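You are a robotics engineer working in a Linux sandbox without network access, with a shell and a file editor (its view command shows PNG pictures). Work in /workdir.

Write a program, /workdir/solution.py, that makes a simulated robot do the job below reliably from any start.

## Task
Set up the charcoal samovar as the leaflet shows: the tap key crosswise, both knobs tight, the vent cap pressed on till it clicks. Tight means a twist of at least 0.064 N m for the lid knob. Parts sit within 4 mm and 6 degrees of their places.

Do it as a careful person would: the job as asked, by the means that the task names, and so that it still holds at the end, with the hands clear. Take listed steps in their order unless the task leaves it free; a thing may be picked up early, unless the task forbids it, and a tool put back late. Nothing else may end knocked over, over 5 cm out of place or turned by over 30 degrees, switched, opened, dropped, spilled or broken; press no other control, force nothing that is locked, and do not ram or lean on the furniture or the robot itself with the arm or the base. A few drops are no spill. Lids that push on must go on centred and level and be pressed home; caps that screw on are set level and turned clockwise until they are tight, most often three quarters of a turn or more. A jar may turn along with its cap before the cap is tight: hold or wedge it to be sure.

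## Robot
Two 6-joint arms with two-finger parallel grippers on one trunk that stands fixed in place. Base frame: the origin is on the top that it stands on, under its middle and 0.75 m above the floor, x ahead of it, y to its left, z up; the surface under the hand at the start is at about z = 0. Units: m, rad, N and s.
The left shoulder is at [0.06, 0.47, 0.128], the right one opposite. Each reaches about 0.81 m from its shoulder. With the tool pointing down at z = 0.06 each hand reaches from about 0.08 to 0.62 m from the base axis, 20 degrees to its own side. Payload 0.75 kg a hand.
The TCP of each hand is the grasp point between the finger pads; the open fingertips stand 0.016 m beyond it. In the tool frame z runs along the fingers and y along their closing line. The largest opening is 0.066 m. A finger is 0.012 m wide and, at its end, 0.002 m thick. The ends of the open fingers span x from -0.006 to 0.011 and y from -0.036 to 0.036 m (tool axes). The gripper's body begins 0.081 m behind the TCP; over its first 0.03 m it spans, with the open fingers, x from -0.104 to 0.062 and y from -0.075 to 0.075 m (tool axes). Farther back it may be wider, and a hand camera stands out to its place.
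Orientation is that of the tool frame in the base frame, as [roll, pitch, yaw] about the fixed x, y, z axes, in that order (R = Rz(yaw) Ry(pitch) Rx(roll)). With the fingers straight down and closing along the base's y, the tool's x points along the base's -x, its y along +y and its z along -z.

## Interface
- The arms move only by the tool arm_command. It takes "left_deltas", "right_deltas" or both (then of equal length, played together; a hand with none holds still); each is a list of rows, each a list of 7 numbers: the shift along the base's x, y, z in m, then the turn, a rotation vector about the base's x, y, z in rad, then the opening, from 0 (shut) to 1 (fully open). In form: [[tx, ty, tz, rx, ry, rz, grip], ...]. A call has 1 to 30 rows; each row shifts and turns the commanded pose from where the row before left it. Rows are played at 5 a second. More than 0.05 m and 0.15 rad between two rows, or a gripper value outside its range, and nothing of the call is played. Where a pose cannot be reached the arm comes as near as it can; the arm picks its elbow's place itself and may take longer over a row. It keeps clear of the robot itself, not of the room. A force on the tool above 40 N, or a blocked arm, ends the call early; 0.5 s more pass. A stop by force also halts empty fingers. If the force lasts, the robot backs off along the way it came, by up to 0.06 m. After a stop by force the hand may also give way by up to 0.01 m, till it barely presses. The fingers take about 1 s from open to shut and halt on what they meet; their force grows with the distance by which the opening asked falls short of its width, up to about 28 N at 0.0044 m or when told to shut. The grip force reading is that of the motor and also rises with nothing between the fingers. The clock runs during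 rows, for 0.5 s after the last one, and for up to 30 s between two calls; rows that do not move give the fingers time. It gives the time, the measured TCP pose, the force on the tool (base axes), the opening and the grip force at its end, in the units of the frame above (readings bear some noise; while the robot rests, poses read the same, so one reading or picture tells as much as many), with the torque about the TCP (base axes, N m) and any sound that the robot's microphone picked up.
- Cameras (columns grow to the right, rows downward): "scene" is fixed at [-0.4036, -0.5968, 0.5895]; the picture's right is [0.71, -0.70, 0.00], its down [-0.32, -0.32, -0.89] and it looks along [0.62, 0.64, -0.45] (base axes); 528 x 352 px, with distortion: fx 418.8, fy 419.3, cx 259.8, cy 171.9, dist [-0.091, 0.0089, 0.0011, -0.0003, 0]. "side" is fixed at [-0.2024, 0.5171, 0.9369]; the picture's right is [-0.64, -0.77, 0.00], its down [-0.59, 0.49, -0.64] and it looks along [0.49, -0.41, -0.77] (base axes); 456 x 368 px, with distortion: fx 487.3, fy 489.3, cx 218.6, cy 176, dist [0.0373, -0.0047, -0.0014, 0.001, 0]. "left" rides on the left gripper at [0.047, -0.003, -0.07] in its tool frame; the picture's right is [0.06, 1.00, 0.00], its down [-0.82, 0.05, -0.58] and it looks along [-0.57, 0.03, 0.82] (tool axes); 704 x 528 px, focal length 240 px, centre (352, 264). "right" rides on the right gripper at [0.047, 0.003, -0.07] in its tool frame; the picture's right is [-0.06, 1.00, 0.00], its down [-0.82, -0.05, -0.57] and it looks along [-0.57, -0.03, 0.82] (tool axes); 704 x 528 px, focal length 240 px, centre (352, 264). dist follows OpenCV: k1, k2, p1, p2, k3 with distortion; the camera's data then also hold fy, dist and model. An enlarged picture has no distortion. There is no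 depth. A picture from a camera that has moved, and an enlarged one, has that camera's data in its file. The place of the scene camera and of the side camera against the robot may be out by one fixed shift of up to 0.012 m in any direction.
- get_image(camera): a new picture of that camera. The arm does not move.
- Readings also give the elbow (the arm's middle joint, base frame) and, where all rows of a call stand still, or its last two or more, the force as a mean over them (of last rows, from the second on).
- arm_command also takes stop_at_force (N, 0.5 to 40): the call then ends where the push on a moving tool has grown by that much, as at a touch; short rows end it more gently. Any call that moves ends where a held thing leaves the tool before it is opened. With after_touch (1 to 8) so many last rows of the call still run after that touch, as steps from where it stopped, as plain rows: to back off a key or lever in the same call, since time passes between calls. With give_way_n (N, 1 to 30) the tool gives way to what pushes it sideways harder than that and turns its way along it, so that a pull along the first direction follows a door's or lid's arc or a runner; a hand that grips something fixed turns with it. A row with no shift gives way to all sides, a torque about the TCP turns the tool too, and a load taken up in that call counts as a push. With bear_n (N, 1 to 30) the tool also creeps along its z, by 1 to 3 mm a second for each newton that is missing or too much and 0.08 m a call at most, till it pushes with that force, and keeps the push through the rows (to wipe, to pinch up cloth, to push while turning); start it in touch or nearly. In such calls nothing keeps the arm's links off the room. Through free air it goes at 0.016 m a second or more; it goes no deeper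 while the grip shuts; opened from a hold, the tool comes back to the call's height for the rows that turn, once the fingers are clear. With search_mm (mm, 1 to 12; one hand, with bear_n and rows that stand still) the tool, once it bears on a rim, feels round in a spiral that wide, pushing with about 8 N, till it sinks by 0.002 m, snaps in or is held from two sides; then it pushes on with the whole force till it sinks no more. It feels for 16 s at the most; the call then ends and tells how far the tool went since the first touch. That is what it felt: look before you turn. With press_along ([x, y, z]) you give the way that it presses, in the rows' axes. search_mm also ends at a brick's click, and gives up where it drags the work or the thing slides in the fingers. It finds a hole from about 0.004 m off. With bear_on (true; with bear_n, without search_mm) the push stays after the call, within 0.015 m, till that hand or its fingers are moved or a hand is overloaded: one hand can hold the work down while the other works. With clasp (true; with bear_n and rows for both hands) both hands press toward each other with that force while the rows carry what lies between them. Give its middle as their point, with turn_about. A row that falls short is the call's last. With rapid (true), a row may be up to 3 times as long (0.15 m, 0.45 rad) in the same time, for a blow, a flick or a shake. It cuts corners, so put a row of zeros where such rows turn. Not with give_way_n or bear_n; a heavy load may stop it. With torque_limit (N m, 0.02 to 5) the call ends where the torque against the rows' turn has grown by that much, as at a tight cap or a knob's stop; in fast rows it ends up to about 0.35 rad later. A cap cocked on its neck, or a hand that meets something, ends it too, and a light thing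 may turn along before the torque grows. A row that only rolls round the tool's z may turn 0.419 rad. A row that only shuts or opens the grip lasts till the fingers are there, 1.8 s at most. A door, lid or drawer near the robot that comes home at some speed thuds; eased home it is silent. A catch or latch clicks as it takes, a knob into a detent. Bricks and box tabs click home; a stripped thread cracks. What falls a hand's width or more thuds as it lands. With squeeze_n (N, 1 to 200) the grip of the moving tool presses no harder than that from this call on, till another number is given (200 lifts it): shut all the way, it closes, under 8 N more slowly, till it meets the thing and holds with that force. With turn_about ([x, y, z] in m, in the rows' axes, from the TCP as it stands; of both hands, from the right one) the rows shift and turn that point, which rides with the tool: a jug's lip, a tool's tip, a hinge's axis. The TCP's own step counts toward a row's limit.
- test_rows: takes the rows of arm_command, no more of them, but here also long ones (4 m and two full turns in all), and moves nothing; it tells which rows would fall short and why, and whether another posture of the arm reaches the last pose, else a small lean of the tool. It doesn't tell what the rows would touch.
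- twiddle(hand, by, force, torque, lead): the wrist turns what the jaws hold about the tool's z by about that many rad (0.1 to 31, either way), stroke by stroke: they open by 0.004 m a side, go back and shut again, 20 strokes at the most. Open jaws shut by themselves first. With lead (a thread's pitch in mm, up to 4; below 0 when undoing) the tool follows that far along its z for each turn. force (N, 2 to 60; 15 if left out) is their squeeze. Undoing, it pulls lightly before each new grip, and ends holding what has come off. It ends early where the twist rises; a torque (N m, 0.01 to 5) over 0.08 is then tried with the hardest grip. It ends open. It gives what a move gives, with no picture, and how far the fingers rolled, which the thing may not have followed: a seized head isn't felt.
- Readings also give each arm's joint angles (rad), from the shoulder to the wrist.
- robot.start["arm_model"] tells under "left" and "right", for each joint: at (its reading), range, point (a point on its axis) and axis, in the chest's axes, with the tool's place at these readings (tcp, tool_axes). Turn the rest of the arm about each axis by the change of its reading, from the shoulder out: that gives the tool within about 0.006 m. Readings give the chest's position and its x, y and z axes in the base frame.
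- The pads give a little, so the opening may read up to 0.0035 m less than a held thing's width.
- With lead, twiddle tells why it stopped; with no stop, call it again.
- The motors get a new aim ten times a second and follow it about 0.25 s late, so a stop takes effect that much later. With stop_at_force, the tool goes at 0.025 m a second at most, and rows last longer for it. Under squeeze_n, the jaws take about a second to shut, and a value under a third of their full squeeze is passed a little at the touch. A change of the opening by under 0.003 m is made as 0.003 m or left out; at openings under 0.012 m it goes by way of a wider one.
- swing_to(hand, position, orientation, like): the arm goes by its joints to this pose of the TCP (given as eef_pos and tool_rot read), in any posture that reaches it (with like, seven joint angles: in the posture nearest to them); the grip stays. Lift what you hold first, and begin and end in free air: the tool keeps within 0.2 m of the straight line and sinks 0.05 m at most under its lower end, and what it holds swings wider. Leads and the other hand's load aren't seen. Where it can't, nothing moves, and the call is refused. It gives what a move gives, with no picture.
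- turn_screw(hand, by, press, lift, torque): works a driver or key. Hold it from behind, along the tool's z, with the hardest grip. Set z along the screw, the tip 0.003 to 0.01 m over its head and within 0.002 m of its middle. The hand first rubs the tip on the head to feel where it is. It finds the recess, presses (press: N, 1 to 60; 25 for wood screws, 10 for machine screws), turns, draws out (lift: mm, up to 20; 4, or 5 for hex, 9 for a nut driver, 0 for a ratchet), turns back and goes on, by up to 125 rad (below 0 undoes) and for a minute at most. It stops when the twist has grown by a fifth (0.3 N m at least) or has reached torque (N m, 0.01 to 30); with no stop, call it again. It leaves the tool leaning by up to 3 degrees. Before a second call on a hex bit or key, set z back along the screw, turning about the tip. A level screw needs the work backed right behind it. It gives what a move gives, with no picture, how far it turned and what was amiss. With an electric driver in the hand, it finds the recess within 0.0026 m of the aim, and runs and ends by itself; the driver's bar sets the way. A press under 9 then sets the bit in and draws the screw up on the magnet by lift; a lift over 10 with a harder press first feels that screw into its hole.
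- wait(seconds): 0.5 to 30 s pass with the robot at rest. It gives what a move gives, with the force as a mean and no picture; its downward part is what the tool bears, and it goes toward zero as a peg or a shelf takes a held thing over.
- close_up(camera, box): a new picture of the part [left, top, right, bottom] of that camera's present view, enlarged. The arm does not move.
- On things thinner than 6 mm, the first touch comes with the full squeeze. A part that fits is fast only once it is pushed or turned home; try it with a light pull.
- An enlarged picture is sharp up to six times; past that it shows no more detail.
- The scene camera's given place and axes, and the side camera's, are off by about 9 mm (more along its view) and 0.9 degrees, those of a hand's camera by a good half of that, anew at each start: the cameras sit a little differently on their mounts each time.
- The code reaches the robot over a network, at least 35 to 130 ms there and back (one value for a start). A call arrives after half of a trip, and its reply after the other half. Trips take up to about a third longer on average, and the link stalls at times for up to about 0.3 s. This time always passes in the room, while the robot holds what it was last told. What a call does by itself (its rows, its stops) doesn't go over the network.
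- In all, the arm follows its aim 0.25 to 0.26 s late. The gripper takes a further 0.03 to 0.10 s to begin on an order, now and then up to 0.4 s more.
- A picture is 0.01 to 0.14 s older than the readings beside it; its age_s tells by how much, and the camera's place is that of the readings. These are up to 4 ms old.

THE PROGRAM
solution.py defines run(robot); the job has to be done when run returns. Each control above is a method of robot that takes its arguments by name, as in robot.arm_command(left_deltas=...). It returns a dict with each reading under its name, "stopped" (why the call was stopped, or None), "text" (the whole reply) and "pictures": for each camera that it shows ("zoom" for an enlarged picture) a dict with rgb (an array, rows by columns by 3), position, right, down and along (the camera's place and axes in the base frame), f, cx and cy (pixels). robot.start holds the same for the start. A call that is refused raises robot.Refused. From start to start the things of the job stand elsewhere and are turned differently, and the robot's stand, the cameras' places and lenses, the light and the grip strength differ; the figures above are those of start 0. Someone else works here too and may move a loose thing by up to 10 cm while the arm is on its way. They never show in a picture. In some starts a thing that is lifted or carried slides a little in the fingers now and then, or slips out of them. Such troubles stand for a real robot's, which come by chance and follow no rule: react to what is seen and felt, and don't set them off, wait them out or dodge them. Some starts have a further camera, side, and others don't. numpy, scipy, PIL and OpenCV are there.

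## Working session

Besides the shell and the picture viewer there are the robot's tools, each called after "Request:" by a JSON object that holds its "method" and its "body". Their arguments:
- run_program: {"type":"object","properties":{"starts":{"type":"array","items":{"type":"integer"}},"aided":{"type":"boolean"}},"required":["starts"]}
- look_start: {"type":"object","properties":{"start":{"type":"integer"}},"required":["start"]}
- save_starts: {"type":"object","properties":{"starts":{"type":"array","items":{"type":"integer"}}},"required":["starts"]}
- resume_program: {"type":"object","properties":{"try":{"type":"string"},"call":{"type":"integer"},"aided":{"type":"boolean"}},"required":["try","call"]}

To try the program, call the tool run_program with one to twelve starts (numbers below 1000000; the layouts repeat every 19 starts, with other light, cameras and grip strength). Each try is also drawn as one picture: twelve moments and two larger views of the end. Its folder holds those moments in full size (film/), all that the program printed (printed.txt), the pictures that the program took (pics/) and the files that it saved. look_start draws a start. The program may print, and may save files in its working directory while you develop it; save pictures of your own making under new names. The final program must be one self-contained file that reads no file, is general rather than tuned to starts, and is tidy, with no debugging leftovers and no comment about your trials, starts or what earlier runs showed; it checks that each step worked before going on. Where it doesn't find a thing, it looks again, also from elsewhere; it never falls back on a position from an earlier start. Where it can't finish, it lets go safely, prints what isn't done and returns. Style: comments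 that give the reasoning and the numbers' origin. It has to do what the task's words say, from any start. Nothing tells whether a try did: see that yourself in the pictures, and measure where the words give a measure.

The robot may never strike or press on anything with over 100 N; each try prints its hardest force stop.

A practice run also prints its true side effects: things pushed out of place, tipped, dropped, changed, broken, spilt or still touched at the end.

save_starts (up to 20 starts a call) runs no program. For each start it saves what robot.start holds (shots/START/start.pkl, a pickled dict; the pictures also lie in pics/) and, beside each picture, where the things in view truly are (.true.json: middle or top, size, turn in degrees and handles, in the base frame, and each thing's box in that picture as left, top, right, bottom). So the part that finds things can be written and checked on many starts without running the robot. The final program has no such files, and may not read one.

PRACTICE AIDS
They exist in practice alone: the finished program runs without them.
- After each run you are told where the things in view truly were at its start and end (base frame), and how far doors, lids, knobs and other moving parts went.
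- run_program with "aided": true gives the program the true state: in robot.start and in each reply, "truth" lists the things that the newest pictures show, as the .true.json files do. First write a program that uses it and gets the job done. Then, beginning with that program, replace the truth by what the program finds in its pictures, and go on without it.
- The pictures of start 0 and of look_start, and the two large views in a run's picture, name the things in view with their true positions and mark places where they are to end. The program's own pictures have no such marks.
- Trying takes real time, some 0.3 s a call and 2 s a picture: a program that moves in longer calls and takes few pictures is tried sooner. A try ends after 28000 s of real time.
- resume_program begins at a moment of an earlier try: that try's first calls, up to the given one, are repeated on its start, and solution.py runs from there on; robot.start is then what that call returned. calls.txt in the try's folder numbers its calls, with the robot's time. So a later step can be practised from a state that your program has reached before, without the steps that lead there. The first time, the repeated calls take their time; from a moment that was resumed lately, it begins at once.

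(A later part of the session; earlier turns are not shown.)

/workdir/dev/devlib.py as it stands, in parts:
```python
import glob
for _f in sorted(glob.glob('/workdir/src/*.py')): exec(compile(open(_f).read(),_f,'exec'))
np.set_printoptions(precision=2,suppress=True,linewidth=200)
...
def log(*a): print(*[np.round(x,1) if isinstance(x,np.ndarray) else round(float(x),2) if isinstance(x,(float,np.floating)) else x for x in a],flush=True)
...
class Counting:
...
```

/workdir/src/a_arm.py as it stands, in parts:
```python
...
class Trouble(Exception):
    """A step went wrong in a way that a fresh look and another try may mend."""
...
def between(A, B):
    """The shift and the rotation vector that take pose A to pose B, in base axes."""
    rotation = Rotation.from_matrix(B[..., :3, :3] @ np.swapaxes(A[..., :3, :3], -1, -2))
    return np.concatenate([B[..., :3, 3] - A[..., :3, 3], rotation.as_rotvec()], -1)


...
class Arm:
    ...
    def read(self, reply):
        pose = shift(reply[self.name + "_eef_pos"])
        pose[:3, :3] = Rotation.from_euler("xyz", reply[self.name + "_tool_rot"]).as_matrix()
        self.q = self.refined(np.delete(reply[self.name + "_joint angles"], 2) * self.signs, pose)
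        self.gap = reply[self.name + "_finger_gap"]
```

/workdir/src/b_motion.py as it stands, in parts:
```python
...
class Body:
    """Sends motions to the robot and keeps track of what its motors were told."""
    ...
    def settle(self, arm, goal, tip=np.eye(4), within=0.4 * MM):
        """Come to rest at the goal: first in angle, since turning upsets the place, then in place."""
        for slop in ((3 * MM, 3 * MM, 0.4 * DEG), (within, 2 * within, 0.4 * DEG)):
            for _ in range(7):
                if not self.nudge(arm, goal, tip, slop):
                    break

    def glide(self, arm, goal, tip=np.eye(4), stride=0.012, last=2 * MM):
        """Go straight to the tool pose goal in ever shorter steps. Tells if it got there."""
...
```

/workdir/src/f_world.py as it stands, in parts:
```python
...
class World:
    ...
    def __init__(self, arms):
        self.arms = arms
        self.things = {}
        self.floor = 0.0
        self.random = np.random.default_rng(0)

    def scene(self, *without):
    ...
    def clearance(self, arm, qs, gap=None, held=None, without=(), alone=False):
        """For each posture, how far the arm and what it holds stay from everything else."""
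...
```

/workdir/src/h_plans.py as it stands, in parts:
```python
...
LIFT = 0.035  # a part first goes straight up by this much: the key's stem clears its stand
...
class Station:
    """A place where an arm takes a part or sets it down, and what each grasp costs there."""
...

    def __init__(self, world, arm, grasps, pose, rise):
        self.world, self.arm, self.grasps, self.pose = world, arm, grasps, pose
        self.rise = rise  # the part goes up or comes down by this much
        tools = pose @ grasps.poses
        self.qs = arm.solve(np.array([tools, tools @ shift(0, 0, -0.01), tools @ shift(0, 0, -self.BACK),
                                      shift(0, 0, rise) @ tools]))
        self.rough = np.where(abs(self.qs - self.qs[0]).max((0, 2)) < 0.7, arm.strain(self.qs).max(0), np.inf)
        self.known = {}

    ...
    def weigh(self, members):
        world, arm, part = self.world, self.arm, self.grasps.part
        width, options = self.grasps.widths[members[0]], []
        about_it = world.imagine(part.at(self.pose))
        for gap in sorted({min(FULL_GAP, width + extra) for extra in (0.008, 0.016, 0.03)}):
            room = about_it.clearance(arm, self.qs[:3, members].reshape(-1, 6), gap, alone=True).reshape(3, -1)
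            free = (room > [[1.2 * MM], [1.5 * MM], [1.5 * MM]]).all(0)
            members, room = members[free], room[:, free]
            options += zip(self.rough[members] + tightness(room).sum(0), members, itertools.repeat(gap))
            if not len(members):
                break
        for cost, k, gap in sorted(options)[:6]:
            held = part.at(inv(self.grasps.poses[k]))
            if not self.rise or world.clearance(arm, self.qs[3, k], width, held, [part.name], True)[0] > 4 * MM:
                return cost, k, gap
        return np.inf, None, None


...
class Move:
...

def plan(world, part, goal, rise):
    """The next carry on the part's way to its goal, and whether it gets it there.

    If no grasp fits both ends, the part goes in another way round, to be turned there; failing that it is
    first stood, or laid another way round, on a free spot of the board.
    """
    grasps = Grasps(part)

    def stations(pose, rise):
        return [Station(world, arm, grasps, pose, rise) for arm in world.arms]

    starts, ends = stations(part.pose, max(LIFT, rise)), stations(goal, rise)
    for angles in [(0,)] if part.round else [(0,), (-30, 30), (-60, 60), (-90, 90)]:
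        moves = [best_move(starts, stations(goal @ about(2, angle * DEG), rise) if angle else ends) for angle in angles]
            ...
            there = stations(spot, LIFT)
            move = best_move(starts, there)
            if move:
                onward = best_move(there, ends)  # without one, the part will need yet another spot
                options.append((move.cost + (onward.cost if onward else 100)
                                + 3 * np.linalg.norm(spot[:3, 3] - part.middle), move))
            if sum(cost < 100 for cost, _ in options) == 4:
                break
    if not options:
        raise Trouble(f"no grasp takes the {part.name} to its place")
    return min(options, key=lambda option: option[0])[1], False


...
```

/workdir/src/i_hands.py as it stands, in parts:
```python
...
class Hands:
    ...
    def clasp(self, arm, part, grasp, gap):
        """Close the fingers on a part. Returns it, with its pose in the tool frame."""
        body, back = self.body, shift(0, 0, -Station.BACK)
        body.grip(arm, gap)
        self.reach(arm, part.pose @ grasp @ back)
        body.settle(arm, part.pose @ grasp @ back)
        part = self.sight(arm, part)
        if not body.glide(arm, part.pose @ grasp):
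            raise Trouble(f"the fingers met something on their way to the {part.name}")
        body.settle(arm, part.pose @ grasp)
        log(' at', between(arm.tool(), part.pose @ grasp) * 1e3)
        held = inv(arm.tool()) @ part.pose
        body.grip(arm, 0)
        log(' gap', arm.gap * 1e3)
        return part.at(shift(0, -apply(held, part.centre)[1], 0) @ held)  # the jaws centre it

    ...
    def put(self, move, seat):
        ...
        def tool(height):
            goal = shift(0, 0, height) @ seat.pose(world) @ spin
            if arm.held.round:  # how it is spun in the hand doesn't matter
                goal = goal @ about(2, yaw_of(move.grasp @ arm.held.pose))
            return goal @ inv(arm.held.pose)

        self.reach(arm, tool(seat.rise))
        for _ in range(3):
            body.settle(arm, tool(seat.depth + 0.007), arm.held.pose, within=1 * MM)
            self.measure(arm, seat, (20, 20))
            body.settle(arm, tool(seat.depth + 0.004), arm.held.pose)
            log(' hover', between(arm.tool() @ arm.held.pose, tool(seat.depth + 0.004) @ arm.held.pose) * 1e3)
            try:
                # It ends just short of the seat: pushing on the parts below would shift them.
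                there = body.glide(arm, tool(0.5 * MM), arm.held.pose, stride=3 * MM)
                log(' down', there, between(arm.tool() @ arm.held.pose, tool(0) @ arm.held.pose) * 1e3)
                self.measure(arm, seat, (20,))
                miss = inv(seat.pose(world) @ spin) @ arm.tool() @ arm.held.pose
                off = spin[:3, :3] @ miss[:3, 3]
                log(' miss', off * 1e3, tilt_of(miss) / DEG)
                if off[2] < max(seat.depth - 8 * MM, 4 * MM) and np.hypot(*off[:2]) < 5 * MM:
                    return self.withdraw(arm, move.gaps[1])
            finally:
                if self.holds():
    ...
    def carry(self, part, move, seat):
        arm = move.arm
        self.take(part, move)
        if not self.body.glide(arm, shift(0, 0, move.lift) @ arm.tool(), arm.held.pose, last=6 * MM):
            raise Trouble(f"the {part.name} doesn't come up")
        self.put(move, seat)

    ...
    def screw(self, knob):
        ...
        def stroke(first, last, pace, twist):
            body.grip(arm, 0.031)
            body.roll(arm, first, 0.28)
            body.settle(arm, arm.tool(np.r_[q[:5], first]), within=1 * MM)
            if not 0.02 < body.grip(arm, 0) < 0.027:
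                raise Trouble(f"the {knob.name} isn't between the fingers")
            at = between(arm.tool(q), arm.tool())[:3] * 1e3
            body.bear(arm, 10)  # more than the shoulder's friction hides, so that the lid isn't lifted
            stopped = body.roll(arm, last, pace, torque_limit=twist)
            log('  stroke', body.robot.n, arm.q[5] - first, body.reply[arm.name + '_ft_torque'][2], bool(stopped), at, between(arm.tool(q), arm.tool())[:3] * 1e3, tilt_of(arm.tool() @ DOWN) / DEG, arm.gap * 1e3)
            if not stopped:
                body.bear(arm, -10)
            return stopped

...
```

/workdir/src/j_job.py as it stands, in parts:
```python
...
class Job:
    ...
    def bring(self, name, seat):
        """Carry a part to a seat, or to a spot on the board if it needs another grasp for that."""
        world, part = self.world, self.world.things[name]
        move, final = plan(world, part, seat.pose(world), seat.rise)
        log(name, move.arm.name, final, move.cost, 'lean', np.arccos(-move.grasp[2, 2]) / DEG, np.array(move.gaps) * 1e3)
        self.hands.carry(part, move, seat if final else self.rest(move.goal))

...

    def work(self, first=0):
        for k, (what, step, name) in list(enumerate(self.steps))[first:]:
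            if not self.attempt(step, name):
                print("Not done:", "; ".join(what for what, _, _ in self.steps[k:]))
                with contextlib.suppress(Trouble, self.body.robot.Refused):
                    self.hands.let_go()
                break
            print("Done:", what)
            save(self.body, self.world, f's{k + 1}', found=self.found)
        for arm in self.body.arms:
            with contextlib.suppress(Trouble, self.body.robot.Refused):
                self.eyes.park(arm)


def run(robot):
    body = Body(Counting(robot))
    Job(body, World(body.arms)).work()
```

```bash
cd /workdir; cat > /tmp/sub.py <<'E'
def sub(p,a,b):
    p='/workdir/src/'+p; s=open(p).read(); assert s.count(a)==1,(p,a,s.count(a)); open(p,'w').write(s.replace(a,b))
E
python3 - <<'E'
import sys; sys.path.insert(0,'/tmp')
from sub import sub
sub('h_plans.py','''    def __init__(self, world, arm, grasps, pose, rise):
        self.world, self.arm, self.grasps, self.pose = world, arm, grasps, pose
        self.rise = rise  # the part goes up or comes down by this much
''','''    def __init__(self, world, arm, grasps, pose, rise, graze=0):
        self.world, self.arm, self.grasps, self.pose = world, arm, grasps, pose
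        self.rise = rise    # the part goes up or comes down by this much
        self.graze = graze  # so much of the room that the fingers should have is done without
''')
sub('h_plans.py','''            free = (room > [[1.2 * MM], [1.5 * MM], [1.5 * MM]]).all(0)
''','''            room += self.graze
            free = (room > 1.3 * MM).all(0)
''')
sub('h_plans.py','''            if not self.rise or world.clearance(arm, self.qs[3, k], width, held, [part.name], True)[0] > 4 * MM:
''','''            room = world.clearance(arm, self.qs[3, k], width, held, [part.name], True)[0] + 2 * self.graze
            if not self.rise or room > 4 * MM:
''')
sub('h_plans.py','''    def stations(pose, rise):
        return [Station(world, arm, grasps, pose, rise) for arm in world.arms]

    starts, ends = stations(part.pose, max(LIFT, rise)), stations(goal, rise)
''','''    def stations(pose, rise, graze=0):
        return [Station(world, arm, grasps, pose, rise, graze) for arm in world.arms]

    starts, ends = stations(part.pose, max(LIFT, rise), graze), stations(goal, rise)
    for start, tried in itertools.product(starts, world.tried):  # a grasp that has failed here may fail again
        apart = between(tried, part.pose @ grasps.poses) / np.repeat([0.02, 20 * DEG], 3)
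        start.rough += 1.5 * (np.linalg.norm(apart, axis=1) < 1)
''')
sub('h_plans.py',"def plan(world, part, goal, rise):","def plan(world, part, goal, rise, graze=0):")
sub('h_plans.py','''    if not options:
        raise Trouble(f"no grasp takes the {part.name} to its place")
    return min(options, key=lambda option: option[0])[1], False
''','''    if options:
        return min(options, key=lambda option: option[0])[1], False
    if graze < 5 * MM:  # it lies in a tight corner
        return plan(world, part, goal, rise, graze + 2.5 * MM)
    raise Trouble(f"no grasp takes the {part.name} to its place")
''')
sub('f_world.py','''        self.floor = 0.0
''','''        self.floor = 0.0
        self.tried = []  # the tool poses at which parts have been reached for
''')
sub('j_job.py','''        self.hands.carry(part, move, seat if final''','''        world.tried.append(move.origin @ move.grasp)
        self.hands.carry(part, move, seat if final''')
sub('i_hands.py','''        if not body.glide(arm, part.pose @ grasp):
            raise Trouble(f"the fingers met something on their way to the {part.name}")
        body.settle(arm, part.pose @ grasp)
''','''        if body.glide(arm, part.pose @ grasp):
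            body.settle(arm, part.pose @ grasp)
        elif np.linalg.norm(between(arm.tool(), part.pose @ grasp)[:3]) > 3.5 * MM:
            raise Trouble(f"the fingers met something on their way to the {part.name}")
''')
E
export OMP_NUM_THREADS=1; (timeout 500 python3 dev/plantest.py 9 > /tmp/p1.txt 2>&1 &  timeout 500 python3 dev/plantest.py 15 > /tmp/p2.txt 2>&1; wait); cat /tmp/p1.txt /tmp/p2.txt
```

```text
 9 ap key l0/1.6 w6 0s; ng lid l10/3.3 w56 1s; knob0 l70/4.0 w25 6s; knob1 r75/3.7 w25 7s; nt cap r20/5.1 w17 42s; crown l15/4.2 w62 1s; teapot r35/3.8 w54 1s; ot lid r40/3.0 w18 2s; 
 15 ap key l0/1.6 w6 0s; ng lid l10/3.3 w56 1s; knob0 NONE 31s; knob1 r80/4.3 w25 7s; nt cap r90/6.1 at [ 328. -246.] t90 w17>r35/4.0 w17 29s; crown l15/4.2 w62 1s; teapot r35/3.6 w54 2s; ot lid r40/3.0 w18 2s; 
```

```bash
cd /workdir; python3 - <<'E'
import sys; sys.path.insert(0,'/tmp')
from sub import sub
sub('h_plans.py',"+ 2 * self.graze","+ 3 * self.graze")
E
cat > build.py <<'E'
"""Concatenate src/*.py into one file without the development lines."""
import glob,re,sys,ast
out=[]
for f in sorted(glob.glob('/workdir/src/*.py')):
    for line in open(f).read().split('\n')[:-1]:
        if re.match(r'\s*(log|trace|keep|save)\(',line) or line.endswith('# DEV'): continue
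        out.append(line.rstrip())
s='\n'.join(out)+'\n'
for a,b in (("Body(Counting(robot))","Body(robot)"),("def work(self, first=0):","def work(self):"),("in list(enumerate(self.steps))[first:]:","in enumerate(self.steps):")):
    assert s.count(a)==1,a
    s=s.replace(a,b)
ast.parse(s)
open(sys.argv[1] if len(sys.argv)>1 else '/workdir/solution.py','w').write(s)
print(len(s.split('\n')),'lines')
E
python3 - <<'E'
import sys; sys.path.insert(0,'/tmp')
from sub import sub
sub('i_hands.py',"at = between(arm.tool(q), arm.tool())[:3] * 1e3\n","at = between(arm.tool(q), arm.tool())[:3] * 1e3  # DEV\n")
sub('i_hands.py',"""                there = body.glide(arm, tool(0.5 * MM), arm.held.pose, stride=3 * MM)
                log(' down', there, between""","""                body.glide(arm, tool(0.5 * MM), arm.held.pose, stride=3 * MM)
                log(' down', between""")
E
python3 build.py /tmp/final.py; python3 -m pyflakes /tmp/final.py 2>&1 | head
export OMP_NUM_THREADS=1; timeout 500 python3 dev/plantest.py 15
cat > solution.py <<'E'
import sys; sys.path.insert(0,'/workdir/dev')
from devlib import *
E
```

```text
1950 lines
python3.13: No module named pyflakes

 15 ap key l0/1.6 w6 0s; ng lid l10/3.3 w56 1s; knob0 l95/6.8 w25 28s; knob1 r80/4.3 w25 6s; nt cap r105/5.2 at [ 190. -167.] t90 w17>r35/4.0 w17 38s; crown l15/4.2 w62 1s; teapot r35/3.6 w54 2s; ot lid r40/3.0 w18 2s; 
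```

```bash
cat /tmp/mon.sh; pgrep -fa mon.sh; grep -a Mem /tmp/mon.log | sort -k3 -n | tail -2; grep -a python /tmp/mon.log | sort -k3 -n | tail -2 | cut -c1-200
```

```text
while true; do date +%T; ps -eo pid,pcpu,rss,cmd --sort=-pcpu | head -8 | cut -c1-120; free -m | sed -n 2p; sleep 60; done
5952 bash /tmp/mon.sh
Mem:            3984         524        3287          13         399        3460
Mem:            3984         532        3358          13         320        3452
```

Request:
{"method": "run_program", "body": {"starts": [2,27,9,10,15,17]}}

```text
start 2: the program ran to its end; ended at 2454 s after 1408 calls; force stops 0; side effects: none; picture: runs/038_start2/film.png
truly, at the start (base frame, m): tap key middle [0.18, 0.2, 0.041], turned -90.0 degrees; ring lid middle [0.344, 0.338, 0.023], turned -96.0 degrees; samovar crown middle [0.19, 0.342, 0.028], turned -156.0 degrees; small teapot middle [0.383, -0.186, 0.046], turned 135.0 degrees; small teapot lid middle [0.147, -0.245, 0.021], turned -175.0 degrees; lid knob middle [0.0, -0.146, 0.013], turned 32.0 degrees; lid knob middle [0.165, -0.08, 0.024], turned -90.0 degrees; steam vent cap middle [0.24, -0.113, 0.017], turned 2.0 degrees; charcoal samovar middle [0.269, 0.075, 0.125], turned -90.0 degrees; tea board middle [0.275, 0.075, 0.017], turned -90.0 degrees; charcoal samovar leaflet middle [0.542, 0.381, 0.133], turned -90.0 degrees
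truly, at the end (base frame, m): tap key middle [0.193, 0.076, 0.131], turned -90.0 degrees; ring lid middle [0.312, 0.077, 0.202], turned -89.0 degrees; samovar crown middle [0.312, 0.078, 0.236], turned -82.0 degrees; small teapot middle [0.313, 0.077, 0.286], turned -89.0 degrees; small teapot lid middle [0.313, 0.076, 0.332], turned 65.0 degrees; lid knob middle [0.314, 0.023, 0.214], turned 146.0 degrees; lid knob middle [0.311, 0.131, 0.214], turned 106.0 degrees; steam vent cap middle [0.26, 0.076, 0.209], turned 133.0 degrees; charcoal samovar leaflet middle [0.542, 0.381, 0.133], turned -90.0 degrees; charcoal samovar middle [0.272, 0.077, 0.125], turned -89.0 degrees
.7] 0.12 0.67
crown left True 4.19 lean 0.0 [66. 66.]
 sight crown [  0.8  -0.1   0.1  -0.  -13.7  -0. ] 0.79
 at [ 0.   0.3  0.3  0.8  3.1 -2.5]
 gap 56.5
 base samovar [  0.2  -1.8   0.3   0.    0.  -17.1] 0.6
 locate crown [-0.1 -2.5 -2.  -5.7  2.6  0. ] 0.58
 hover [ 0.1  0.5 -1.1 -8.5 -8.9 -1.8]
 down [ 0.2  0.6 -1.5 -0.7 -7.7  4.5]
 base samovar [ 0.2  1.3 -0.9  0.   0.   9.5] 0.69
 locate crown [ 0.5  1.3 -1.2  3.9 -5.1 -0. ] 0.78
 miss [ 0.1 -0.6  1.1] 0.31
 base samovar [-0.4  0.3  1.   0.   0.   6.6] 0.75
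 locate crown [-1.1  0.7  0.3 -8.2 -1.1  0. ] 0.72
check crown [-0.6 -0.2  0.5] 0.22 0
Done: put the crown on
saved s10 at call 1209 t 2108.2
 inspect teapot [ 383.6 -188.4   47.3] 0.67 0.67
teapot right True 4.29 lean 55.0 [66. 66.]
 sight teapot [ 1.1  0.  -0.3  0.4 -5.9  5. ] 0.55
 at [-0.2 -0.3  1.6 -2.7 -4.4  0.3]
 gap 53.1
 base crown [ -0.7  -0.5  -0.7 -10.1   5.   -0. ] 0.62
 locate teapot [  0.2   2.4  -1.3  15.6   8.8 -23.1] 0.55
 hover [ 1.7  1.2 -8.1  0.3 -6.1 -9.3]
 down [-0.4 -0.  -1.  -1.1 -2.1 -3.8]
 base crown [  1.3  -0.2   0.5  -0.3 -25.3   0.3] 0.71
 locate teapot [  1.   -1.4   0.2 -16.3  -4.2  -2.8] 0.61
 miss [ 0.9 -1.2  0.7] 0.88
 base crown [-0.6  0.5  0.5 -0.1  4.1 -0. ] 0.7
 locate teapot [-0.5  0.7 -0.5 11.8  2.4  4.6] 0.65
check teapot [ 0.9 -0.9 -0.4] 0.2 0.32
Done: put the teapot on
saved s11 at call 1301 t 2269.7
 inspect teapot lid [ 146.9 -250.6   21.7] 14.6 0.77
teapot lid right True 3.27 lean 50.0 [48. 48.]
 sight teapot lid [-0.3  0.2 -0.2  0.4 -0.  -0. ] 0.93
 at [ 0.3 -0.1 -0.3  0.7 -6.7 -6.6]
 gap 16.3
 base teapot [ 0.3 -0.3 -0.1  0.3  0.8 10.5] 0.69
 locate teapot lid [ 1.2  2.2  2.4  1.  -3.1  0. ] 0.66
 hover [  0.1  -0.1  -0.1  23.8 -15.8 -16.8]
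 down [  0.4  -0.2  -0.9   2.6 -13.5  -7.6]
 base teapot [  0.8  -1.4   0.9 -19.8  -4.9  -6.3] 0.78
 locate teapot lid [ 0.4 -1.4  0.7 -2.   0.9  0. ] 0.78
 miss [-0.5 -1.2  0.6] 0.87
 base teapot [-0.8  2.  -0.4 15.4  4.3  1.7] 0.71
 locate teapot lid [ -0.6   0.8  -1.3   6.2 -14.4  -0. ] 0.73
check teapot lid [-0.6 -1.3 -0.3] 0.09 0
 base crown [-0.  -0.1 -0.3  4.8 12.8 -0.1] 0.64
 locate teapot [  0.4   0.1  -0.2   5.7  -6.7 -14.5] 0.6
check teapot [ 1.2 -0.2  0.2] 0.37 -0.18
Done: put the teapot's lid on
saved s12 at call 1397 t 2431.3
 base samovar [ 0.2 -0.6  0.4 -0.  -0.  -2.9] 0.58
 locate tap key [ 3.1  1.3  0.2 12.6 12.1  9.7] 0.72
check tap key [-0.5  0.2 -0.8] 0.23 -1.72
Done: see that the tap key is still crosswise
saved s13 at call 1406 t 2448.1

start 27: the program ran to its end; ended at 2509 s after 1438 calls; force stops 0; side effects: none; picture: runs/038_start27/film.png
truly, at the start (base frame, m): tap key middle [0.078, -0.206, 0.01], turned 35.0 degrees; ring lid middle [0.351, 0.254, 0.023], turned 175.0 degrees; samovar crown middle [0.178, 0.279, 0.028], turned -104.0 degrees; small teapot middle [0.395, -0.287, 0.046], turned 129.0 degrees; small teapot lid middle [0.243, -0.299, 0.024], turned -123.0 degrees; lid knob middle [0.129, -0.17, 0.02], turned 72.0 degrees; lid knob middle [0.245, -0.203, 0.021], turned -5.0 degrees; steam vent cap middle [0.13, -0.135, 0.016], turned -60.0 degrees; charcoal samovar leaflet middle [0.547, 0.228, 0.133], turned -90.0 degrees; charcoal samovar middle [0.269, -0.025, 0.125], turned -90.0 degrees; tea board middle [0.275, -0.025, 0.017], turned -90.0 degrees
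truly, at the end (base frame, m): tap key middle [0.191, -0.026, 0.131], turned -91.0 degrees; ring lid middle [0.31, -0.026, 0.202], turned -90.0 degrees; samovar crown middle [0.311, -0.027, 0.236], turned -165.0 degrees; small teapot middle [0.311, -0.027, 0.286], turned -91.0 degrees; small teapot lid middle [0.311, -0.027, 0.332], turned -79.0 degrees; lid knob middle [0.31, 0.028, 0.214], turned 155.0 degrees; lid knob middle [0.31, -0.08, 0.214], turned -64.0 degrees; steam vent cap middle [0.258, -0.026, 0.21], turned 151.0 degrees; scrap tray middle [0.035, 0.645, 0.014], turned -90.0 degrees; charcoal samovar leaflet middle [0.547, 0.228, 0.133], turned -90.0 degrees
4 t 2040.3
 inspect crown [183.5 276.6  26.9] 0.72 0.74
crown left True 4.51 lean 25.0 [66. 66.]
 sight crown [  0.9  -0.2  -0.4  -5.1 -14.8  -0. ] 0.81
 at [ 0.1  0.4 -0.6  1.8  3.7  1.3]
 gap 61.0
 base samovar [ 0.   0.2 -0.3  0.  -0.   9. ] 0.73
 locate crown [ 0.  -0.1 -0.6 14.  -2.7 -0.1] 0.73
 hover [ 0.2  0.1  0.2 -1.2 -2.1  2. ]
 down [ 0.4 -0.1 -1.1 -1.   0.5  2.1]
 base samovar [  0.4   0.2  -0.2   0.   -0.  -13. ] 0.72
 locate crown [ 0.   1.2 -0.3  9.1  9.1  0. ] 0.81
 miss [-0.8  1.1  1. ] 0.76
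 base samovar [-0.4 -0.1  0.9 -0.   0.   4. ] 0.75
 locate crown [ 0.5 -1.3  0.3 -6.3 -3.6  0. ] 0.8
check crown [ 0.  -0.1  0.3] 0.36 0
Done: put the crown on
saved s10 at call 1251 t 2185.9
 inspect teapot [ 398.4 -291.4   43.2] 0.5 0.57
teapot right True 3.27 lean 25.0 [66. 66.]
 sight teapot [-0.3 -1.3 -0.8 -1.9 -2.  -0. ] 0.74
 at [ 0.2  0.4  1.2  1.8 -4.   5.4]
 gap 53.2
 base crown [ 0.4  0.7 -0.1  2.  -4.6 -0. ] 0.67
 locate teapot [-0.1 -1.1 -3.8 -2.6 -2.7 52.2] 0.56
 hover [ 0.2 -0.3 -1.  12.3 -6.7  6.9]
 down [-0.4 -0.2 -1.3 22.6 -8.5 -0.4]
 base crown [ -0.3   0.2   0.    1.5 -10.2  -0.1] 0.64
 locate teapot [ 0.1  0.1 -0.3  0.8  1.3 -0.8] 0.61
 miss [1.2 0.2 1. ] 1.37
 base crown [ 0.1 -0.2 -0.   3.  21.7  0.2] 0.77
 locate teapot [-0.8 -1.3 -0.5 21.9 -4.   5.9] 0.67
check teapot [-0.4 -0.8  0.6] 0.33 0.32
Done: put the teapot on
saved s11 at call 1333 t 2324.1
 inspect teapot lid [ 245.7 -303.5   21.5] 0.14 0.7
teapot lid right True 2.7 lean 30.0 [48. 48.]
 sight teapot lid [0.7 1.  0.4 0.3 1.2 0. ] 0.84
 at [ 0.7 -0.2 -0.1  5.5  4.6  4.1]
 gap 16.2
 base teapot [  0.6   0.4  -0.5   0.8 -11.6 -11. ] 0.74
 locate teapot lid [-0.8 -0.5 -0.3  0.3  1.6 -0. ] 0.74
 hover [ 0.6 -0.  -2.  13.9 -5.7  1.1]
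 down [-0.7 -0.3 -1.   6.4 -2.2  6.2]
 base teapot [ -0.6  -1.2   0.2 -17.7  13.3   3.5] 0.73
 locate teapot lid [-0.2 -0.2 -0.1 -9.9  8.2 -0. ] 0.68
 miss [0.1 0.2 0.8] 1.11
 base teapot [-0.2  1.   0.9 18.6  0.9  3.5] 0.78
 locate teapot lid [-0.2 -0.8 -0.3  9.5 -3.7 -0. ] 0.66
check teapot lid [ 0.  -0.3 -0.5] 0.55 0
 base crown [ 0.2 -0.4  0.5 -4.8 -7.3 -0. ] 0.78
 locate teapot [ 0.8  0.3 -0.1  3.7 -9.6 -5.7] 0.66
check teapot [ 0.2 -0.2  0.6] 0.33 -0.22
Done: put the teapot's lid on
saved s12 at call 1427 t 2481.4
 base samovar [-1.1 -0.2 -0.1  0.   0.  -9.7] 0.65
 locate tap key [  1.7   0.2  -0.8  20.1   0.4 -11.2] 0.67
check tap key [-0.5 -0.6  0.9] 1.24 0.96
Done: see that the tap key is still crosswise
saved s13 at call 1436 t 2503.1

start 9: the program ran to its end; ended at 2605 s after 1466 calls; force stops 0; side effects: none; picture: runs/038_start9/film.png
truly, at the start (base frame, m): tap key middle [0.196, 0.184, 0.039], turned -14.0 degrees; ring lid middle [0.344, 0.329, 0.023], turned -84.0 degrees; samovar crown middle [0.112, 0.3, 0.025], turned -111.0 degrees; small teapot middle [0.365, -0.191, 0.046], turned 40.0 degrees; small teapot lid middle [0.129, -0.249, 0.024], turned -88.0 degrees; lid knob middle [0.127, 0.165, 0.02], turned -46.0 degrees; lid knob middle [0.094, -0.106, 0.013], turned -48.0 degrees; steam vent cap middle [0.112, -0.015, 0.011], turned 154.0 degrees; charcoal samovar middle [0.269, 0.025, 0.125], turned -90.0 degrees; tea board middle [0.275, 0.025, 0.017], turned -90.0 degrees; charcoal samovar leaflet middle [0.54, 0.325, 0.133], turned -90.0 degrees
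truly, at the end (base frame, m): tap key middle [0.191, 0.025, 0.131], turned 91.0 degrees; ring lid middle [0.31, 0.026, 0.202], turned -92.0 degrees; samovar crown middle [0.311, 0.026, 0.236], turned 102.0 degrees; small teapot middle [0.31, 0.026, 0.286], turned -91.0 degrees; small teapot lid middle [0.31, 0.027, 0.332], turned -42.0 degrees; lid knob middle [0.312, 0.08, 0.214], turned 99.0 degrees; lid knob middle [0.308, -0.028, 0.214], turned 169.0 degrees; steam vent cap middle [0.258, 0.028, 0.209], turned 78.0 degrees; charcoal samovar leaflet middle [0.54, 0.325, 0.133], turned -90.0 degrees
12.14 0.75
crown left True 4.18 lean 15.0 [66. 66.]
 sight crown [ 0.3 -0.1 -0.2 -2.9  3.6 -0.6] 0.84
 at [-0.2 -0.4  1.   0.7 -0.1  1. ]
 gap 61.4
 base samovar [ 0.1 -1.5  0.6  0.   0.  -8.6] 0.63
 locate crown [ -0.1  -2.5   2.9 -43.9   5.9   0.1] 0.57
 hover [ -0.3   0.8   1.5  -2.9 -13.7   1. ]
 down [-0.2 -0.5 -0.2  3.3 -5.6  4.6]
 base samovar [ 0.3  1.4 -0.3  0.  -0.   9.7] 0.67
 locate crown [ 0.4  1.6  3.3 -4.  -2.8  0. ] 0.7
 miss [0.2 0.7 3.8] 0.44
 base samovar [-0.4  0.8 -0.4  0.  -0.  -0.4] 0.71
 locate crown [-0.7 -0.1 -3.7  0.5 -2.7  0. ] 0.77
check crown [-0.1 -0.2  0.5] 0.38 0
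Done: put the crown on
saved s10 at call 1287 t 2279.9
 inspect teapot [ 365.  -190.    44.7] 0.18 0.67
teapot right True 3.74 lean 35.0 [66. 66.]
 sight teapot [-0.6  0.4  0.2  3.6  3.5 -1.2] 0.69
 at [ 0.3 -0.3  0.8 -6.   5.1  5.1]
 gap 53.5
 base crown [ 0.3  0.1 -0.2  7.6 -2.5  0. ] 0.67
 locate teapot [ 1.3  0.8 -3.4  3.  -4.3 44.6] 0.56
 hover [ 0.1 -0.6 -3.1  6.5 -0.5  0.1]
 down [-0.6 -1.4 -1.6 14.5 -8.8  4.4]
 base crown [ 0.8 -0.3 -1.   0.3 -2.9  0. ] 0.64
 locate teapot [  0.5  -1.4  -0.6 -21.5   3.9 -13.1] 0.67
 miss [0.4 0.3 2. ] 2.18
 base crown [ -1.4   0.1   1.2 -11.2   3.2  -0.1] 0.72
 locate teapot [ -2.1   0.1  -0.3  35.4 -23.7   9.8] 0.57
check teapot [-0.4  0.   0.5] 0.61 -0.45
Done: put the teapot on
saved s11 at call 1371 t 2425.4
 inspect teapot lid [ 128.8 -249.3   23.7] 0.27 0.74
teapot lid right True 3.01 lean 40.0 [48. 48.]
 sight teapot lid [ 0.1  0.4 -0.  -2.  -0.1  0. ] 0.83
 at [-0.5 -0.   0.2  3.2 -0.6  3.9]
 gap 16.2
 base teapot [ 0.7  0.1 -0.3  0.3 -0.1 -3.5] 0.67
 locate teapot lid [  0.7   1.   -2.2  21.  -21.7  -0. ] 0.58
 hover [ 0.5  0.3  1.3 -2.  -6.8 -2.3]
 down [-2.  -1.8 -1.7  2.4 -5.  -0.4]
 base teapot [ -0.5  -1.2   1.1 -17.6  22.   -2.4] 0.71
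 locate teapot lid [ -1.4  -0.6  -0.5 -26.6  21.9   0.1] 0.72
 miss [-0.3  1.1  0.1] 2.26
 base teapot [ -0.3   1.   -0.1  10.3 -12.6   7.6] 0.72
 locate teapot lid [ -1.3  -0.1  -0.4  32.9 -24.6  -0.2] 0.72
check teapot lid [-0.4  0.6 -0.2] 0.26 0
 base crown [ 0.3  0.3 -0.4  8.   0.8  0. ] 0.72
 locate teapot [ -0.2   0.8  -0.3  10.5  -2.4 -11.2] 0.58
check teapot [-1.   0.8  1.4] 0.28 -1.0
Done: put the teapot's lid on
saved s12 at call 1453 t 2575.2
 base samovar [ 0.2  1.2  0.8 -0.  -0.   7. ] 0.57
 locate tap key [  1.4   0.4  -0.5   1.1 -15.5  -8.8] 0.73
check tap key [ 0.1 -0.6 -1.1] 0.65 0.15
Done: see that the tap key is still crosswise
saved s13 at call 1464 t 2598.3

start 10: the program ran to its end; ended at 2848 s after 1656 calls; force stops 0; side effects: none; picture: runs/038_start10/film.png
truly, at the start (base frame, m): tap key middle [0.268, 0.235, 0.039], turned 150.0 degrees; ring lid middle [0.385, 0.297, 0.023], turned -90.0 degrees; samovar crown middle [0.187, 0.385, 0.025], turned -122.0 degrees; small teapot middle [0.459, -0.138, 0.046], turned -173.0 degrees; small teapot lid middle [0.288, -0.185, 0.024], turned -173.0 degrees; lid knob middle [0.169, -0.024, 0.015], turned 169.0 degrees; lid knob middle [0.2, -0.111, 0.021], turned 45.0 degrees; steam vent cap middle [0.249, -0.127, 0.017], turned 147.0 degrees; charcoal samovar middle [0.319, 0.075, 0.125], turned -90.0 degrees; tea board middle [0.325, 0.075, 0.017], turned -90.0 degrees; charcoal samovar leaflet middle [0.596, 0.398, 0.133], turned -90.0 degrees
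truly, at the end (base frame, m): tap key middle [0.241, 0.078, 0.131], turned -90.0 degrees; ring lid middle [0.362, 0.078, 0.202], turned -89.0 degrees; samovar crown middle [0.361, 0.078, 0.236], turned 82.0 degrees; small teapot middle [0.361, 0.076, 0.286], turned -90.0 degrees; small teapot lid middle [0.361, 0.075, 0.332], turned -98.0 degrees; lid knob middle [0.362, 0.132, 0.214], turned 68.0 degrees; lid knob middle [0.363, 0.024, 0.214], turned -69.0 degrees; steam vent cap middle [0.31, 0.078, 0.209], turned -125.0 degrees; charcoal samovar middle [0.321, 0.078, 0.125], turned -90.0 degrees; charcoal samovar leaflet middle [0.596, 0.398, 0.133], turned -90.0 degrees
.2 -12.2   5.9]
 base samovar [-0.1 -1.8  0.7 -0.  -0.  -6.8] 0.72
 locate crown [-0.3 -2.1  0.3 21.4  7.  -0.3] 0.73
 miss [-0.6 -0.8  1. ] 1.37
 base samovar [-0.1  0.5 -0.6  0.   0.   2.2] 0.77
 locate crown [  0.4   0.7  -1.1 -17.3 -21.4   0. ] 0.79
check crown [-0.  -0.7  0.4] 0.22 0
Done: put the crown on
saved s10 at call 1418 t 2438.8
 inspect teapot [ 458.2 -139.8   46.1] 0.38 0.62
teapot right True 4.26 lean 55.0 [66. 66.]
 sight teapot [ 0.2 -0.3  0.6 -7.1  4.9  5.6] 0.6
 at [-0.4 -0.1 -0.3 -5.2 -0.2 -1.2]
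 gap 53.6
 base crown [ 0.1  0.1 -0.   4.2 -8.3  0. ] 0.74
 locate teapot [  0.5  -3.5  -0.   -2.8  -0.1 -19.2] 0.49
 hover [ -1.1  -0.6   0.2 -20.9  10.4   9.6]
 down [ -0.4  -1.   -1.2 -16.6   9.7   5.6]
 base crown [ 0.4 -0.5 -1.   2.5  0.8  0. ] 0.64
 locate teapot [ -0.1  -1.8   3.5   3.6  -5.4 -17.6] 0.59
 miss [-0.2 -0.2  5.7] 1.45
 base crown [-0.6  0.4  0.4 -4.1 -0.5 -0. ] 0.64
 locate teapot [-1.7  1.4  1.4  7.2 -2.4 26.7] 0.56
 hover [  0.7   0.1  -1.   11.7  -7.6 -10.2]
 down [ 0.   1.4 -1.2  7.6  0.7 -7.4]
 base crown [-0.5  0.4  1.   3.  -4.   0. ] 0.74
 locate teapot [  1.4  -2.1   0.3  -3.2   4.9 -14.8] 0.59
 miss [ 2.1 -3.8  0.6] 0.67
 base crown [  0.3  -0.9  -0.3 -14.9  12.9  -0.2] 0.68
 locate teapot [-1.4  2.1 -0.6  9.9 -4.5 18.5] 0.68
check teapot [-0.1 -1.3  0.3] 0.06 0.63
Done: put the teapot on
saved s11 at call 1542 t 2647.7
 inspect teapot lid [ 285.3 -185.    25.2] 0.11 0.64
teapot lid left True 3.03 lean 40.0 [48. 48.]
 sight teapot lid [ 1.5 -1.3 -0.4  0.   0.9  0. ] 0.85
 at [-0.2  0.4 -1.  -2.4 -5.7  1.9]
 gap 16.6
 base teapot [ 0.4  0.6  0.5  3.8 -6.6  1.6] 0.72
 locate teapot lid [-1.7  0.5 -0.5 -9.8 -5.4  0. ] 0.7
 hover [ -0.1  -1.   -1.5 -12.3  -2.4 -12.7]
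 down [ -0.4   0.6  -1.1 -21.2  -7.2  -9.2]
 base teapot [ 0.1 -0.3 -0.2  2.1  5.  -8.7] 0.76
 locate teapot lid [ 0.3 -0.6 -0.4  6.4  7.9  0.1] 0.74
 miss [ 0.2 -0.8  0.8] 1.8
 base teapot [-0.3 -0.4  0.4 -7.   4.  -4.4] 0.73
 locate teapot lid [ -0.4  -0.2  -0.7 -23.8 -10.8   0.1] 0.69
check teapot lid [-0.2 -1.  -0.3] 0.33 0
 base crown [-0.2  0.6 -0.1  7.7  1.   0. ] 0.77
 locate teapot [-0.1 -0.  -0.1 -1.8 -1.5 -1.5] 0.61
check teapot [ 0.3 -1.8  1.1] 0.23 -0.11
Done: put the teapot's lid on
saved s12 at call 1643 t 2822.2
 base samovar [ 0.6  0.3  1.4 -0.  -0.   7.3] 0.55
 locate tap key [  0.9   1.   -2.  -18.1   4.5   5.4] 0.77
check tap key [-0.8 -0.8 -1.5] 0.75 -0.02
Done: see that the tap key is still crosswise
saved s13 at call 1654 t 2841.5

start 15: the program ran to its end; ended at 1736 s after 866 calls; force stops 0; side effects: none; picture: runs/038_start15/film.png
truly, at the start (base frame, m): tap key middle [0.18, 0.176, 0.041], turned 18.0 degrees; ring lid middle [0.296, 0.316, 0.023], turned -34.0 degrees; samovar crown middle [0.127, 0.257, 0.028], turned 162.0 degrees; small teapot middle [0.385, -0.19, 0.046], turned -111.0 degrees; small teapot lid middle [0.209, -0.226, 0.024], turned -117.0 degrees; lid knob middle [0.054, -0.03, 0.012], turned 66.0 degrees; lid knob middle [0.2, -0.129, 0.021], turned 14.0 degrees; steam vent cap middle [0.236, -0.111, 0.017], turned -82.0 degrees; charcoal samovar middle [0.269, 0.025, 0.125], turned -90.0 degrees; tea board middle [0.275, 0.025, 0.017], turned -90.0 degrees; charcoal samovar leaflet middle [0.54, 0.325, 0.133], turned -90.0 degrees
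truly, at the end (base frame, m): tap key middle [0.19, 0.025, 0.131], turned -91.0 degrees; ring lid middle [0.312, 0.023, 0.202], turned -91.0 degrees; samovar crown middle [0.127, 0.256, 0.028], turned 162.0 degrees; small teapot middle [0.385, -0.191, 0.046], turned -111.0 degrees; small teapot lid middle [0.209, -0.227, 0.024], turned -117.0 degrees; lid knob middle [0.054, -0.03, 0.012], turned 66.0 degrees; lid knob middle [0.311, -0.031, 0.214], turned -84.0 degrees; steam vent cap middle [0.292, -0.141, 0.016], turned -138.0 degrees; charcoal samovar leaflet middle [0.54, 0.325, 0.133], turned -90.0 degrees
1.7] 0.11 23.4
  stroke 624 1.5 0.06 False [-0.4 -2.1 -1.1] [-0.  -4.2 -1.3] 1.03 23.4
  stroke 638 1.3 -0.09 True [-1.  -1.1  0.2] [-1.4 -2.1  0. ] 0.16 23.1
  stroke 647 0.27 -0.14 True [-0.6 -0.4 -0.3] [ 0.2 -0.3 -0.8] 0.39 23.4
 base ring lid [  1.5  -2.8   0.4  -5.  -11.8   0.4] 0.82
 locate first knob [ 0.5 -2.7 -2.6 -1.4  5.2 -0. ] 0.77
 lid turned -0.89
check first knob [-0.   0.1 -3.3] 0.14 0
Done: screw the first knob tight
saved s4 at call 673 t 1157.2
 base samovar [ 0.1 -1.7  0.2  0.   0.  -2.6] 0.51
 locate ring lid [ 0.  -0.7 -0.2  1.3  0.5  5.9] 0.69
check ring lid [1.4 0.2 0.6] 0.26 -0.66
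Done: set the ring lid straight
saved s5 at call 684 t 1182.9
 inspect second knob [ 53.  -30.5  11.8] 74.36 0.71
Mishap: no grasp takes the second knob to its place
review [  0.5   0.8   1.5   0.   -0.  -10.4] 0.35
 base samovar [-0.1 -0.6 -1.4  0.   0.  -7.4] 0.53
 locate ring lid [-0.2 -0.5 -1.4 -0.9 -1.3 16.9] 0.68
check ring lid [1.3 0.3 0.5] 0.17 0.74
 inspect second knob [ 53.  -30.6  11.8] 74.25 0.7
Mishap: no grasp takes the second knob to its place
review [-0.2 -0.4  1.6  0.  -0.  -1.7] 0.38
 base samovar [ 0.1  0.4 -1.8 -0.   0.  -5.1] 0.53
 locate ring lid [  0.1   0.1  -1.5  -5.    2.2 -10.1] 0.67
check ring lid [ 1.3 -0.   0.8] 0.34 0.45
 inspect second knob [ 52.9 -30.3  12. ] 73.74 0.67
Mishap: no grasp takes the second knob to its place
review [ 0.1  0.   2.1  0.  -0.  10.9] 0.41
 base samovar [ 0.2 -0.4 -1.7 -0.  -0.  -7.9] 0.51
 locate ring lid [  0.1  -0.3  -1.9   3.2   0.5 -11.3] 0.62
check ring lid [1.2 0.  0.6] 0.3 0.25
 inspect second knob [ 52.7 -30.3  11.2] 75.13 0.71
Mishap: no grasp takes the second knob to its place
review [-0.4  0.3  1.7  0.  -0.   6.4] 0.4
 base samovar [-0.1 -0.1 -2.3  0.   0.   4.7] 0.52
 locate ring lid [ 0.2 -0.2 -2.3  0.3 -1.7  4.1] 0.68
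check ring lid [ 1.5 -0.   0.7] 0.2 0.22
 inspect second knob [ 52.9 -30.4  11.8] 73.92 0.75
Mishap: no grasp takes the second knob to its place
review [ 0.2  0.3  2.2 -0.   0.  -3. ] 0.37
 base samovar [ 0.2  0.  -1.9 -0.  -0.   2.9] 0.52
 locate ring lid [-0.  -0.2 -2.2 -1.4 -3.6 -9.6] 0.66
check ring lid [ 1.3 -0.3  0.3] 0.08 -0.5
 inspect second knob [ 52.9 -30.7  11.6] 73.91 0.69
Mishap: no grasp takes the second knob to its place
Not done: screw the second knob tight; set the ring lid straight again; press the vent cap on; see that the ring lid is still straight; put the crown on; put the teapot on; put the teapot's lid on; see that the tap key is still crosswise

start 17: the program ran to its end; ended at 3784 s after 2250 calls; force stops 0; side effects: none; picture: runs/038_start17/film.png
truly, at the start (base frame, m): tap key middle [0.262, 0.224, 0.039], turned -169.0 degrees; ring lid middle [0.392, 0.387, 0.022], turned -83.0 degrees; samovar crown middle [0.219, 0.326, 0.028], turned 45.0 degrees; small teapot middle [0.321, -0.209, 0.046], turned -176.0 degrees; small teapot lid middle [0.186, -0.195, 0.024], turned -128.0 degrees; lid knob middle [0.279, -0.064, 0.021], turned -63.0 degrees; lid knob middle [0.294, -0.114, 0.021], turned 41.0 degrees; steam vent cap middle [0.158, 0.04, 0.011], turned 157.0 degrees; charcoal samovar middle [0.319, 0.075, 0.125], turned -90.0 degrees; tea board middle [0.325, 0.075, 0.017], turned -90.0 degrees; charcoal samovar leaflet middle [0.593, 0.372, 0.133], turned -91.0 degrees
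truly, at the end (base frame, m): tap key middle [0.243, 0.082, 0.131], turned -90.0 degrees; ring lid middle [0.362, 0.084, 0.202], turned -88.0 degrees; samovar crown middle [0.362, 0.083, 0.236], turned -135.0 degrees; small teapot middle [0.361, 0.084, 0.286], turned -90.0 degrees; small teapot lid middle [0.362, 0.083, 0.332], turned -144.0 degrees; lid knob middle [0.361, 0.138, 0.214], turned 83.0 degrees; lid knob middle [0.364, 0.03, 0.214], turned -61.0 degrees; steam vent cap middle [0.31, 0.082, 0.209], turned -20.0 degrees; charcoal samovar middle [0.321, 0.082, 0.125], turned -90.0 degrees; charcoal samovar leaflet middle [0.593, 0.372, 0.133], turned -91.0 degrees
2  29.2] 0.34 0.73
crown left True 5.15 lean 0.0 [66. 66.]
 sight crown [  0.2   0.2   0.    1.9 -10.8   0. ] 0.82
 at [-0.1  0.4 -0.3 -1.3  8.4 -2.5]
 gap 56.4
 base samovar [-1.1 -0.7 -0.3  0.  -0.   8.2] 0.6
 locate crown [  0.9  -0.5   1.1  -1.5 -46.8  -0. ] 0.66
 hover [ 2.   0.7 -0.6 19.6 -4.8 -0.9]
 down [-0.9 -0.2  3.1 -5.9 -4.3 -2.5]
 base samovar [ 1.   0.7  0.4  0.  -0.   3.1] 0.6
 locate crown [  1.1   1.2   3.2  -2.5 -51.3  -0.3] 0.78
 miss [ 1.   0.6 -0.2] 2.7
 base samovar [-0.2  0.3  0.5  0.   0.  -0.1] 0.65
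 locate crown [-0.8  0.3 -1.3 -5.2 41.2 -0.1] 0.73
check crown [ 0.3  0.6 -2.1] 0.35 0
Done: put the crown on
saved s10 at call 2034 t 3407.9
 inspect teapot [ 323.6 -200.4   48.8] 0.36 0.67
teapot left True 4.07 lean 45.0 [66. 66.]
 sight teapot [ 1.7  0.8 -1.2 -3.1 -0.6  5.7] 0.63
 at [ 0.2  0.2  0.6 -8.4 -1.6  0.2]
 gap 53.2
 base crown [-1.6 -0.7 -0.1  5.7 -7.   0. ] 0.68
 locate teapot [-1.8 -0.7 -1.2 -4.3 12.8 46. ] 0.51
 hover [ 0.1 -0.3  1.5  1.2 13.3  1.9]
 down [-0.5 -1.6 -3.5 -0.8 18.4 -2.1]
 base crown [-0.5  0.7  0.6  9.6  7.   0.1] 0.67
 locate teapot [  0.3   1.5  -1.8   5.1 -10.8 -15.7] 0.54
 miss [1.1 2.7 1.1] 1.71
 base crown [  2.1  -0.   -1.  -14.4 -13.9  -0.2] 0.64
 locate teapot [-0.1 -0.8 -1.4 -8.5 21.9 15.9] 0.62
check teapot [-0.7  1.4  0.7] 0.45 0.14
Done: put the teapot on
saved s11 at call 2140 t 3584.9
 inspect teapot lid [ 189.1 -188.2   26.2] 0.45 0.81
teapot lid left True 2.73 lean 30.0 [48. 48.]
 sight teapot lid [ 1.4  0.8 -1.1  1.   0.4  0. ] 0.9
 at [-0.3  0.2  0.1  3.   0.6 -0.5]
 gap 16.4
 base teapot [ -0.4  -0.8   0.4   9.6 -17.7   2.6] 0.66
 locate teapot lid [ -0.5   2.2   1.  -16.5 -25.1   0.1] 0.48
 hover [ -0.5  -0.4   0.6 -10.    2.9  -3.1]
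 down [ -1.3   1.4   1.3 -20.4 -11.8   2.8]
 base teapot [ 0.  -1.3  0.5 -4.1  4.4 -1.8] 0.59
 locate teapot lid [-0.2 -0.1  2.8  8.6 -5.1 -0.2] 0.56
 miss [ 0.8 -0.5  0.9] 1.71
 base teapot [ 0.8  1.7 -0.9 -4.5  9.2 -7.6] 0.64
 locate teapot lid [  1.    1.6  -2.  -27.2  -7.7  -0. ] 0.68
check teapot lid [ 0.4 -1.  -0.1] 0.12 0
 base crown [-0.6  0.1  0.4 -6.   0.8 -0.1] 0.66
 locate teapot [-0.5  0.3  0.   1.6  1.4  2.2] 0.57
check teapot [-0.3  1.1  0.3] 0.58 -0.14
Done: put the teapot's lid on
saved s12 at call 2239 t 3757.2
 base samovar [ 0.3  0.1 -1.9 -0.   0.   1.5] 0.57
 locate tap key [  1.9   3.9  -1.8  -4.8  -0.6 -15. ] 0.65
check tap key [ 0.7 -0.2 -0.8] 0.56 -0.88
Done: see that the tap key is still crosswise
saved s13 at call 2248 t 3776.3
```

```bash
cd /workdir; grep -a Mem /tmp/mon.log | sort -k3 -n | tail -1; for s in 2 27 9 10 15 17; do echo == $s; grep -aE "Mishap|swivel|True [0-9.]+ lean|False [0-9.]+ lean|#" runs/038_start$s/printed.txt | cut -c1-130 | head -50; done
```

```text
Mem:            3984        2400        1419          13         391        1584
== 2
tap key left True 1.54 lean 0.0 [35.5 21.5]
ring lid left True 4.14 lean 5.0 [63.8 63.8]
first knob right True 2.75 lean 45.0 [55. 55.]
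second knob left True 0.98 lean 0.0 [55. 55.]
vent cap right True 5.57 lean 75.0 [24.9 32.9]
   # 1109 arm_command heard: snap
crown left True 4.19 lean 0.0 [66. 66.]
teapot right True 4.29 lean 55.0 [66. 66.]
teapot lid right True 3.27 lean 50.0 [48. 48.]
== 27
tap key right True 8.24 lean 85.0 [52. 66.]
swivel right 1.99 lean 5.0 [21.5 21.5]
ring lid left True 4.02 lean 20.0 [66. 66.]
first knob right True 4.12 lean 100.0 [55. 55.]
swivel right 3.36 lean 5.0 [66. 66.]
second knob right True 3.93 lean 65.0 [41. 41.]
vent cap right True 3.24 lean 30.0 [46.9 46.9]
   # 1141 arm_command heard: snap
crown left True 4.51 lean 25.0 [66. 66.]
teapot right True 3.27 lean 25.0 [66. 66.]
teapot lid right True 2.7 lean 30.0 [48. 48.]
== 9
tap key left True 1.54 lean 0.0 [35.5 21.5]
ring lid left True 3.32 lean 10.0 [66. 66.]
first knob right True 2.35 lean 40.0 [55. 55.]
swivel left 3.28 lean 5.0 [66. 66.]
second knob left True 3.99 lean 90.0 [33. 55.]
vent cap right True 5.0 lean 20.0 [46.9 46.9]
   # 1170 arm_command heard: snap
crown left True 4.18 lean 15.0 [66. 66.]
teapot right True 3.74 lean 35.0 [66. 66.]
teapot lid right True 3.01 lean 40.0 [48. 48.]
== 10
tap key left True 1.64 lean 5.0 [35.5 21.5]
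ring lid left True 3.32 lean 10.0 [66. 66.]
first knob right True 3.68 lean 90.0 [41. 55.]
swivel right 4.25 lean 30.0 [66. 66.]
second knob left True 4.04 lean 75.0 [41. 55.]
vent cap right True 3.34 lean 30.0 [46.9 46.9]
Mishap: the vent cap doesn't click
   # 1314 arm_command heard: snap
crown left True 4.45 lean 10.0 [66. 66.]
teapot right True 4.26 lean 55.0 [66. 66.]
teapot lid left True 3.03 lean 40.0 [48. 48.]
== 15
tap key left True 1.54 lean 0.0 [35.5 21.5]
ring lid left True 3.41 lean 10.0 [66. 66.]
first knob right True 3.76 lean 90.0 [55. 55.]
Mishap: no grasp takes the second knob to its place
Mishap: no grasp takes the second knob to its place
Mishap: no grasp takes the second knob to its place
Mishap: no grasp takes the second knob to its place
Mishap: no grasp takes the second knob to its place
Mishap: no grasp takes the second knob to its place
== 17
tap key left True 1.54 lean 0.0 [35.5 21.5]
ring lid left True 3.12 lean 5.0 [66. 66.]
   # 302 arm_command heard: thud | stopped in row 7 (left hand): the held thing left the tool; the commanded pose is now the measu
Mishap: the left arm was stopped: stopped in row 7 (left hand): the held thing left the tool; the commanded pose is now the measur
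ring lid left True 3.12 lean 5.0 [66. 66.]
first knob right True 3.41 lean 50.0 [41. 55.]
Mishap: the first knob isn't between the fingers
Mishap: the first knob isn't between the fingers
second knob right False 4.29 lean 90.0 [41. 55.]
second knob left True 2.41 lean 40.0 [55. 55.]
vent cap left True 2.28 lean 0.0 [32.9 46.9]
Mishap: the vent cap doesn't click
Mishap: the vent cap doesn't click
Mishap: the vent cap doesn't click
Mishap: the vent cap doesn't click
   # 1901 arm_command heard: snap
crown left True 5.15 lean 0.0 [66. 66.]
teapot left True 4.07 lean 45.0 [66. 66.]
teapot lid left True 2.73 lean 30.0 [48. 48.]
```

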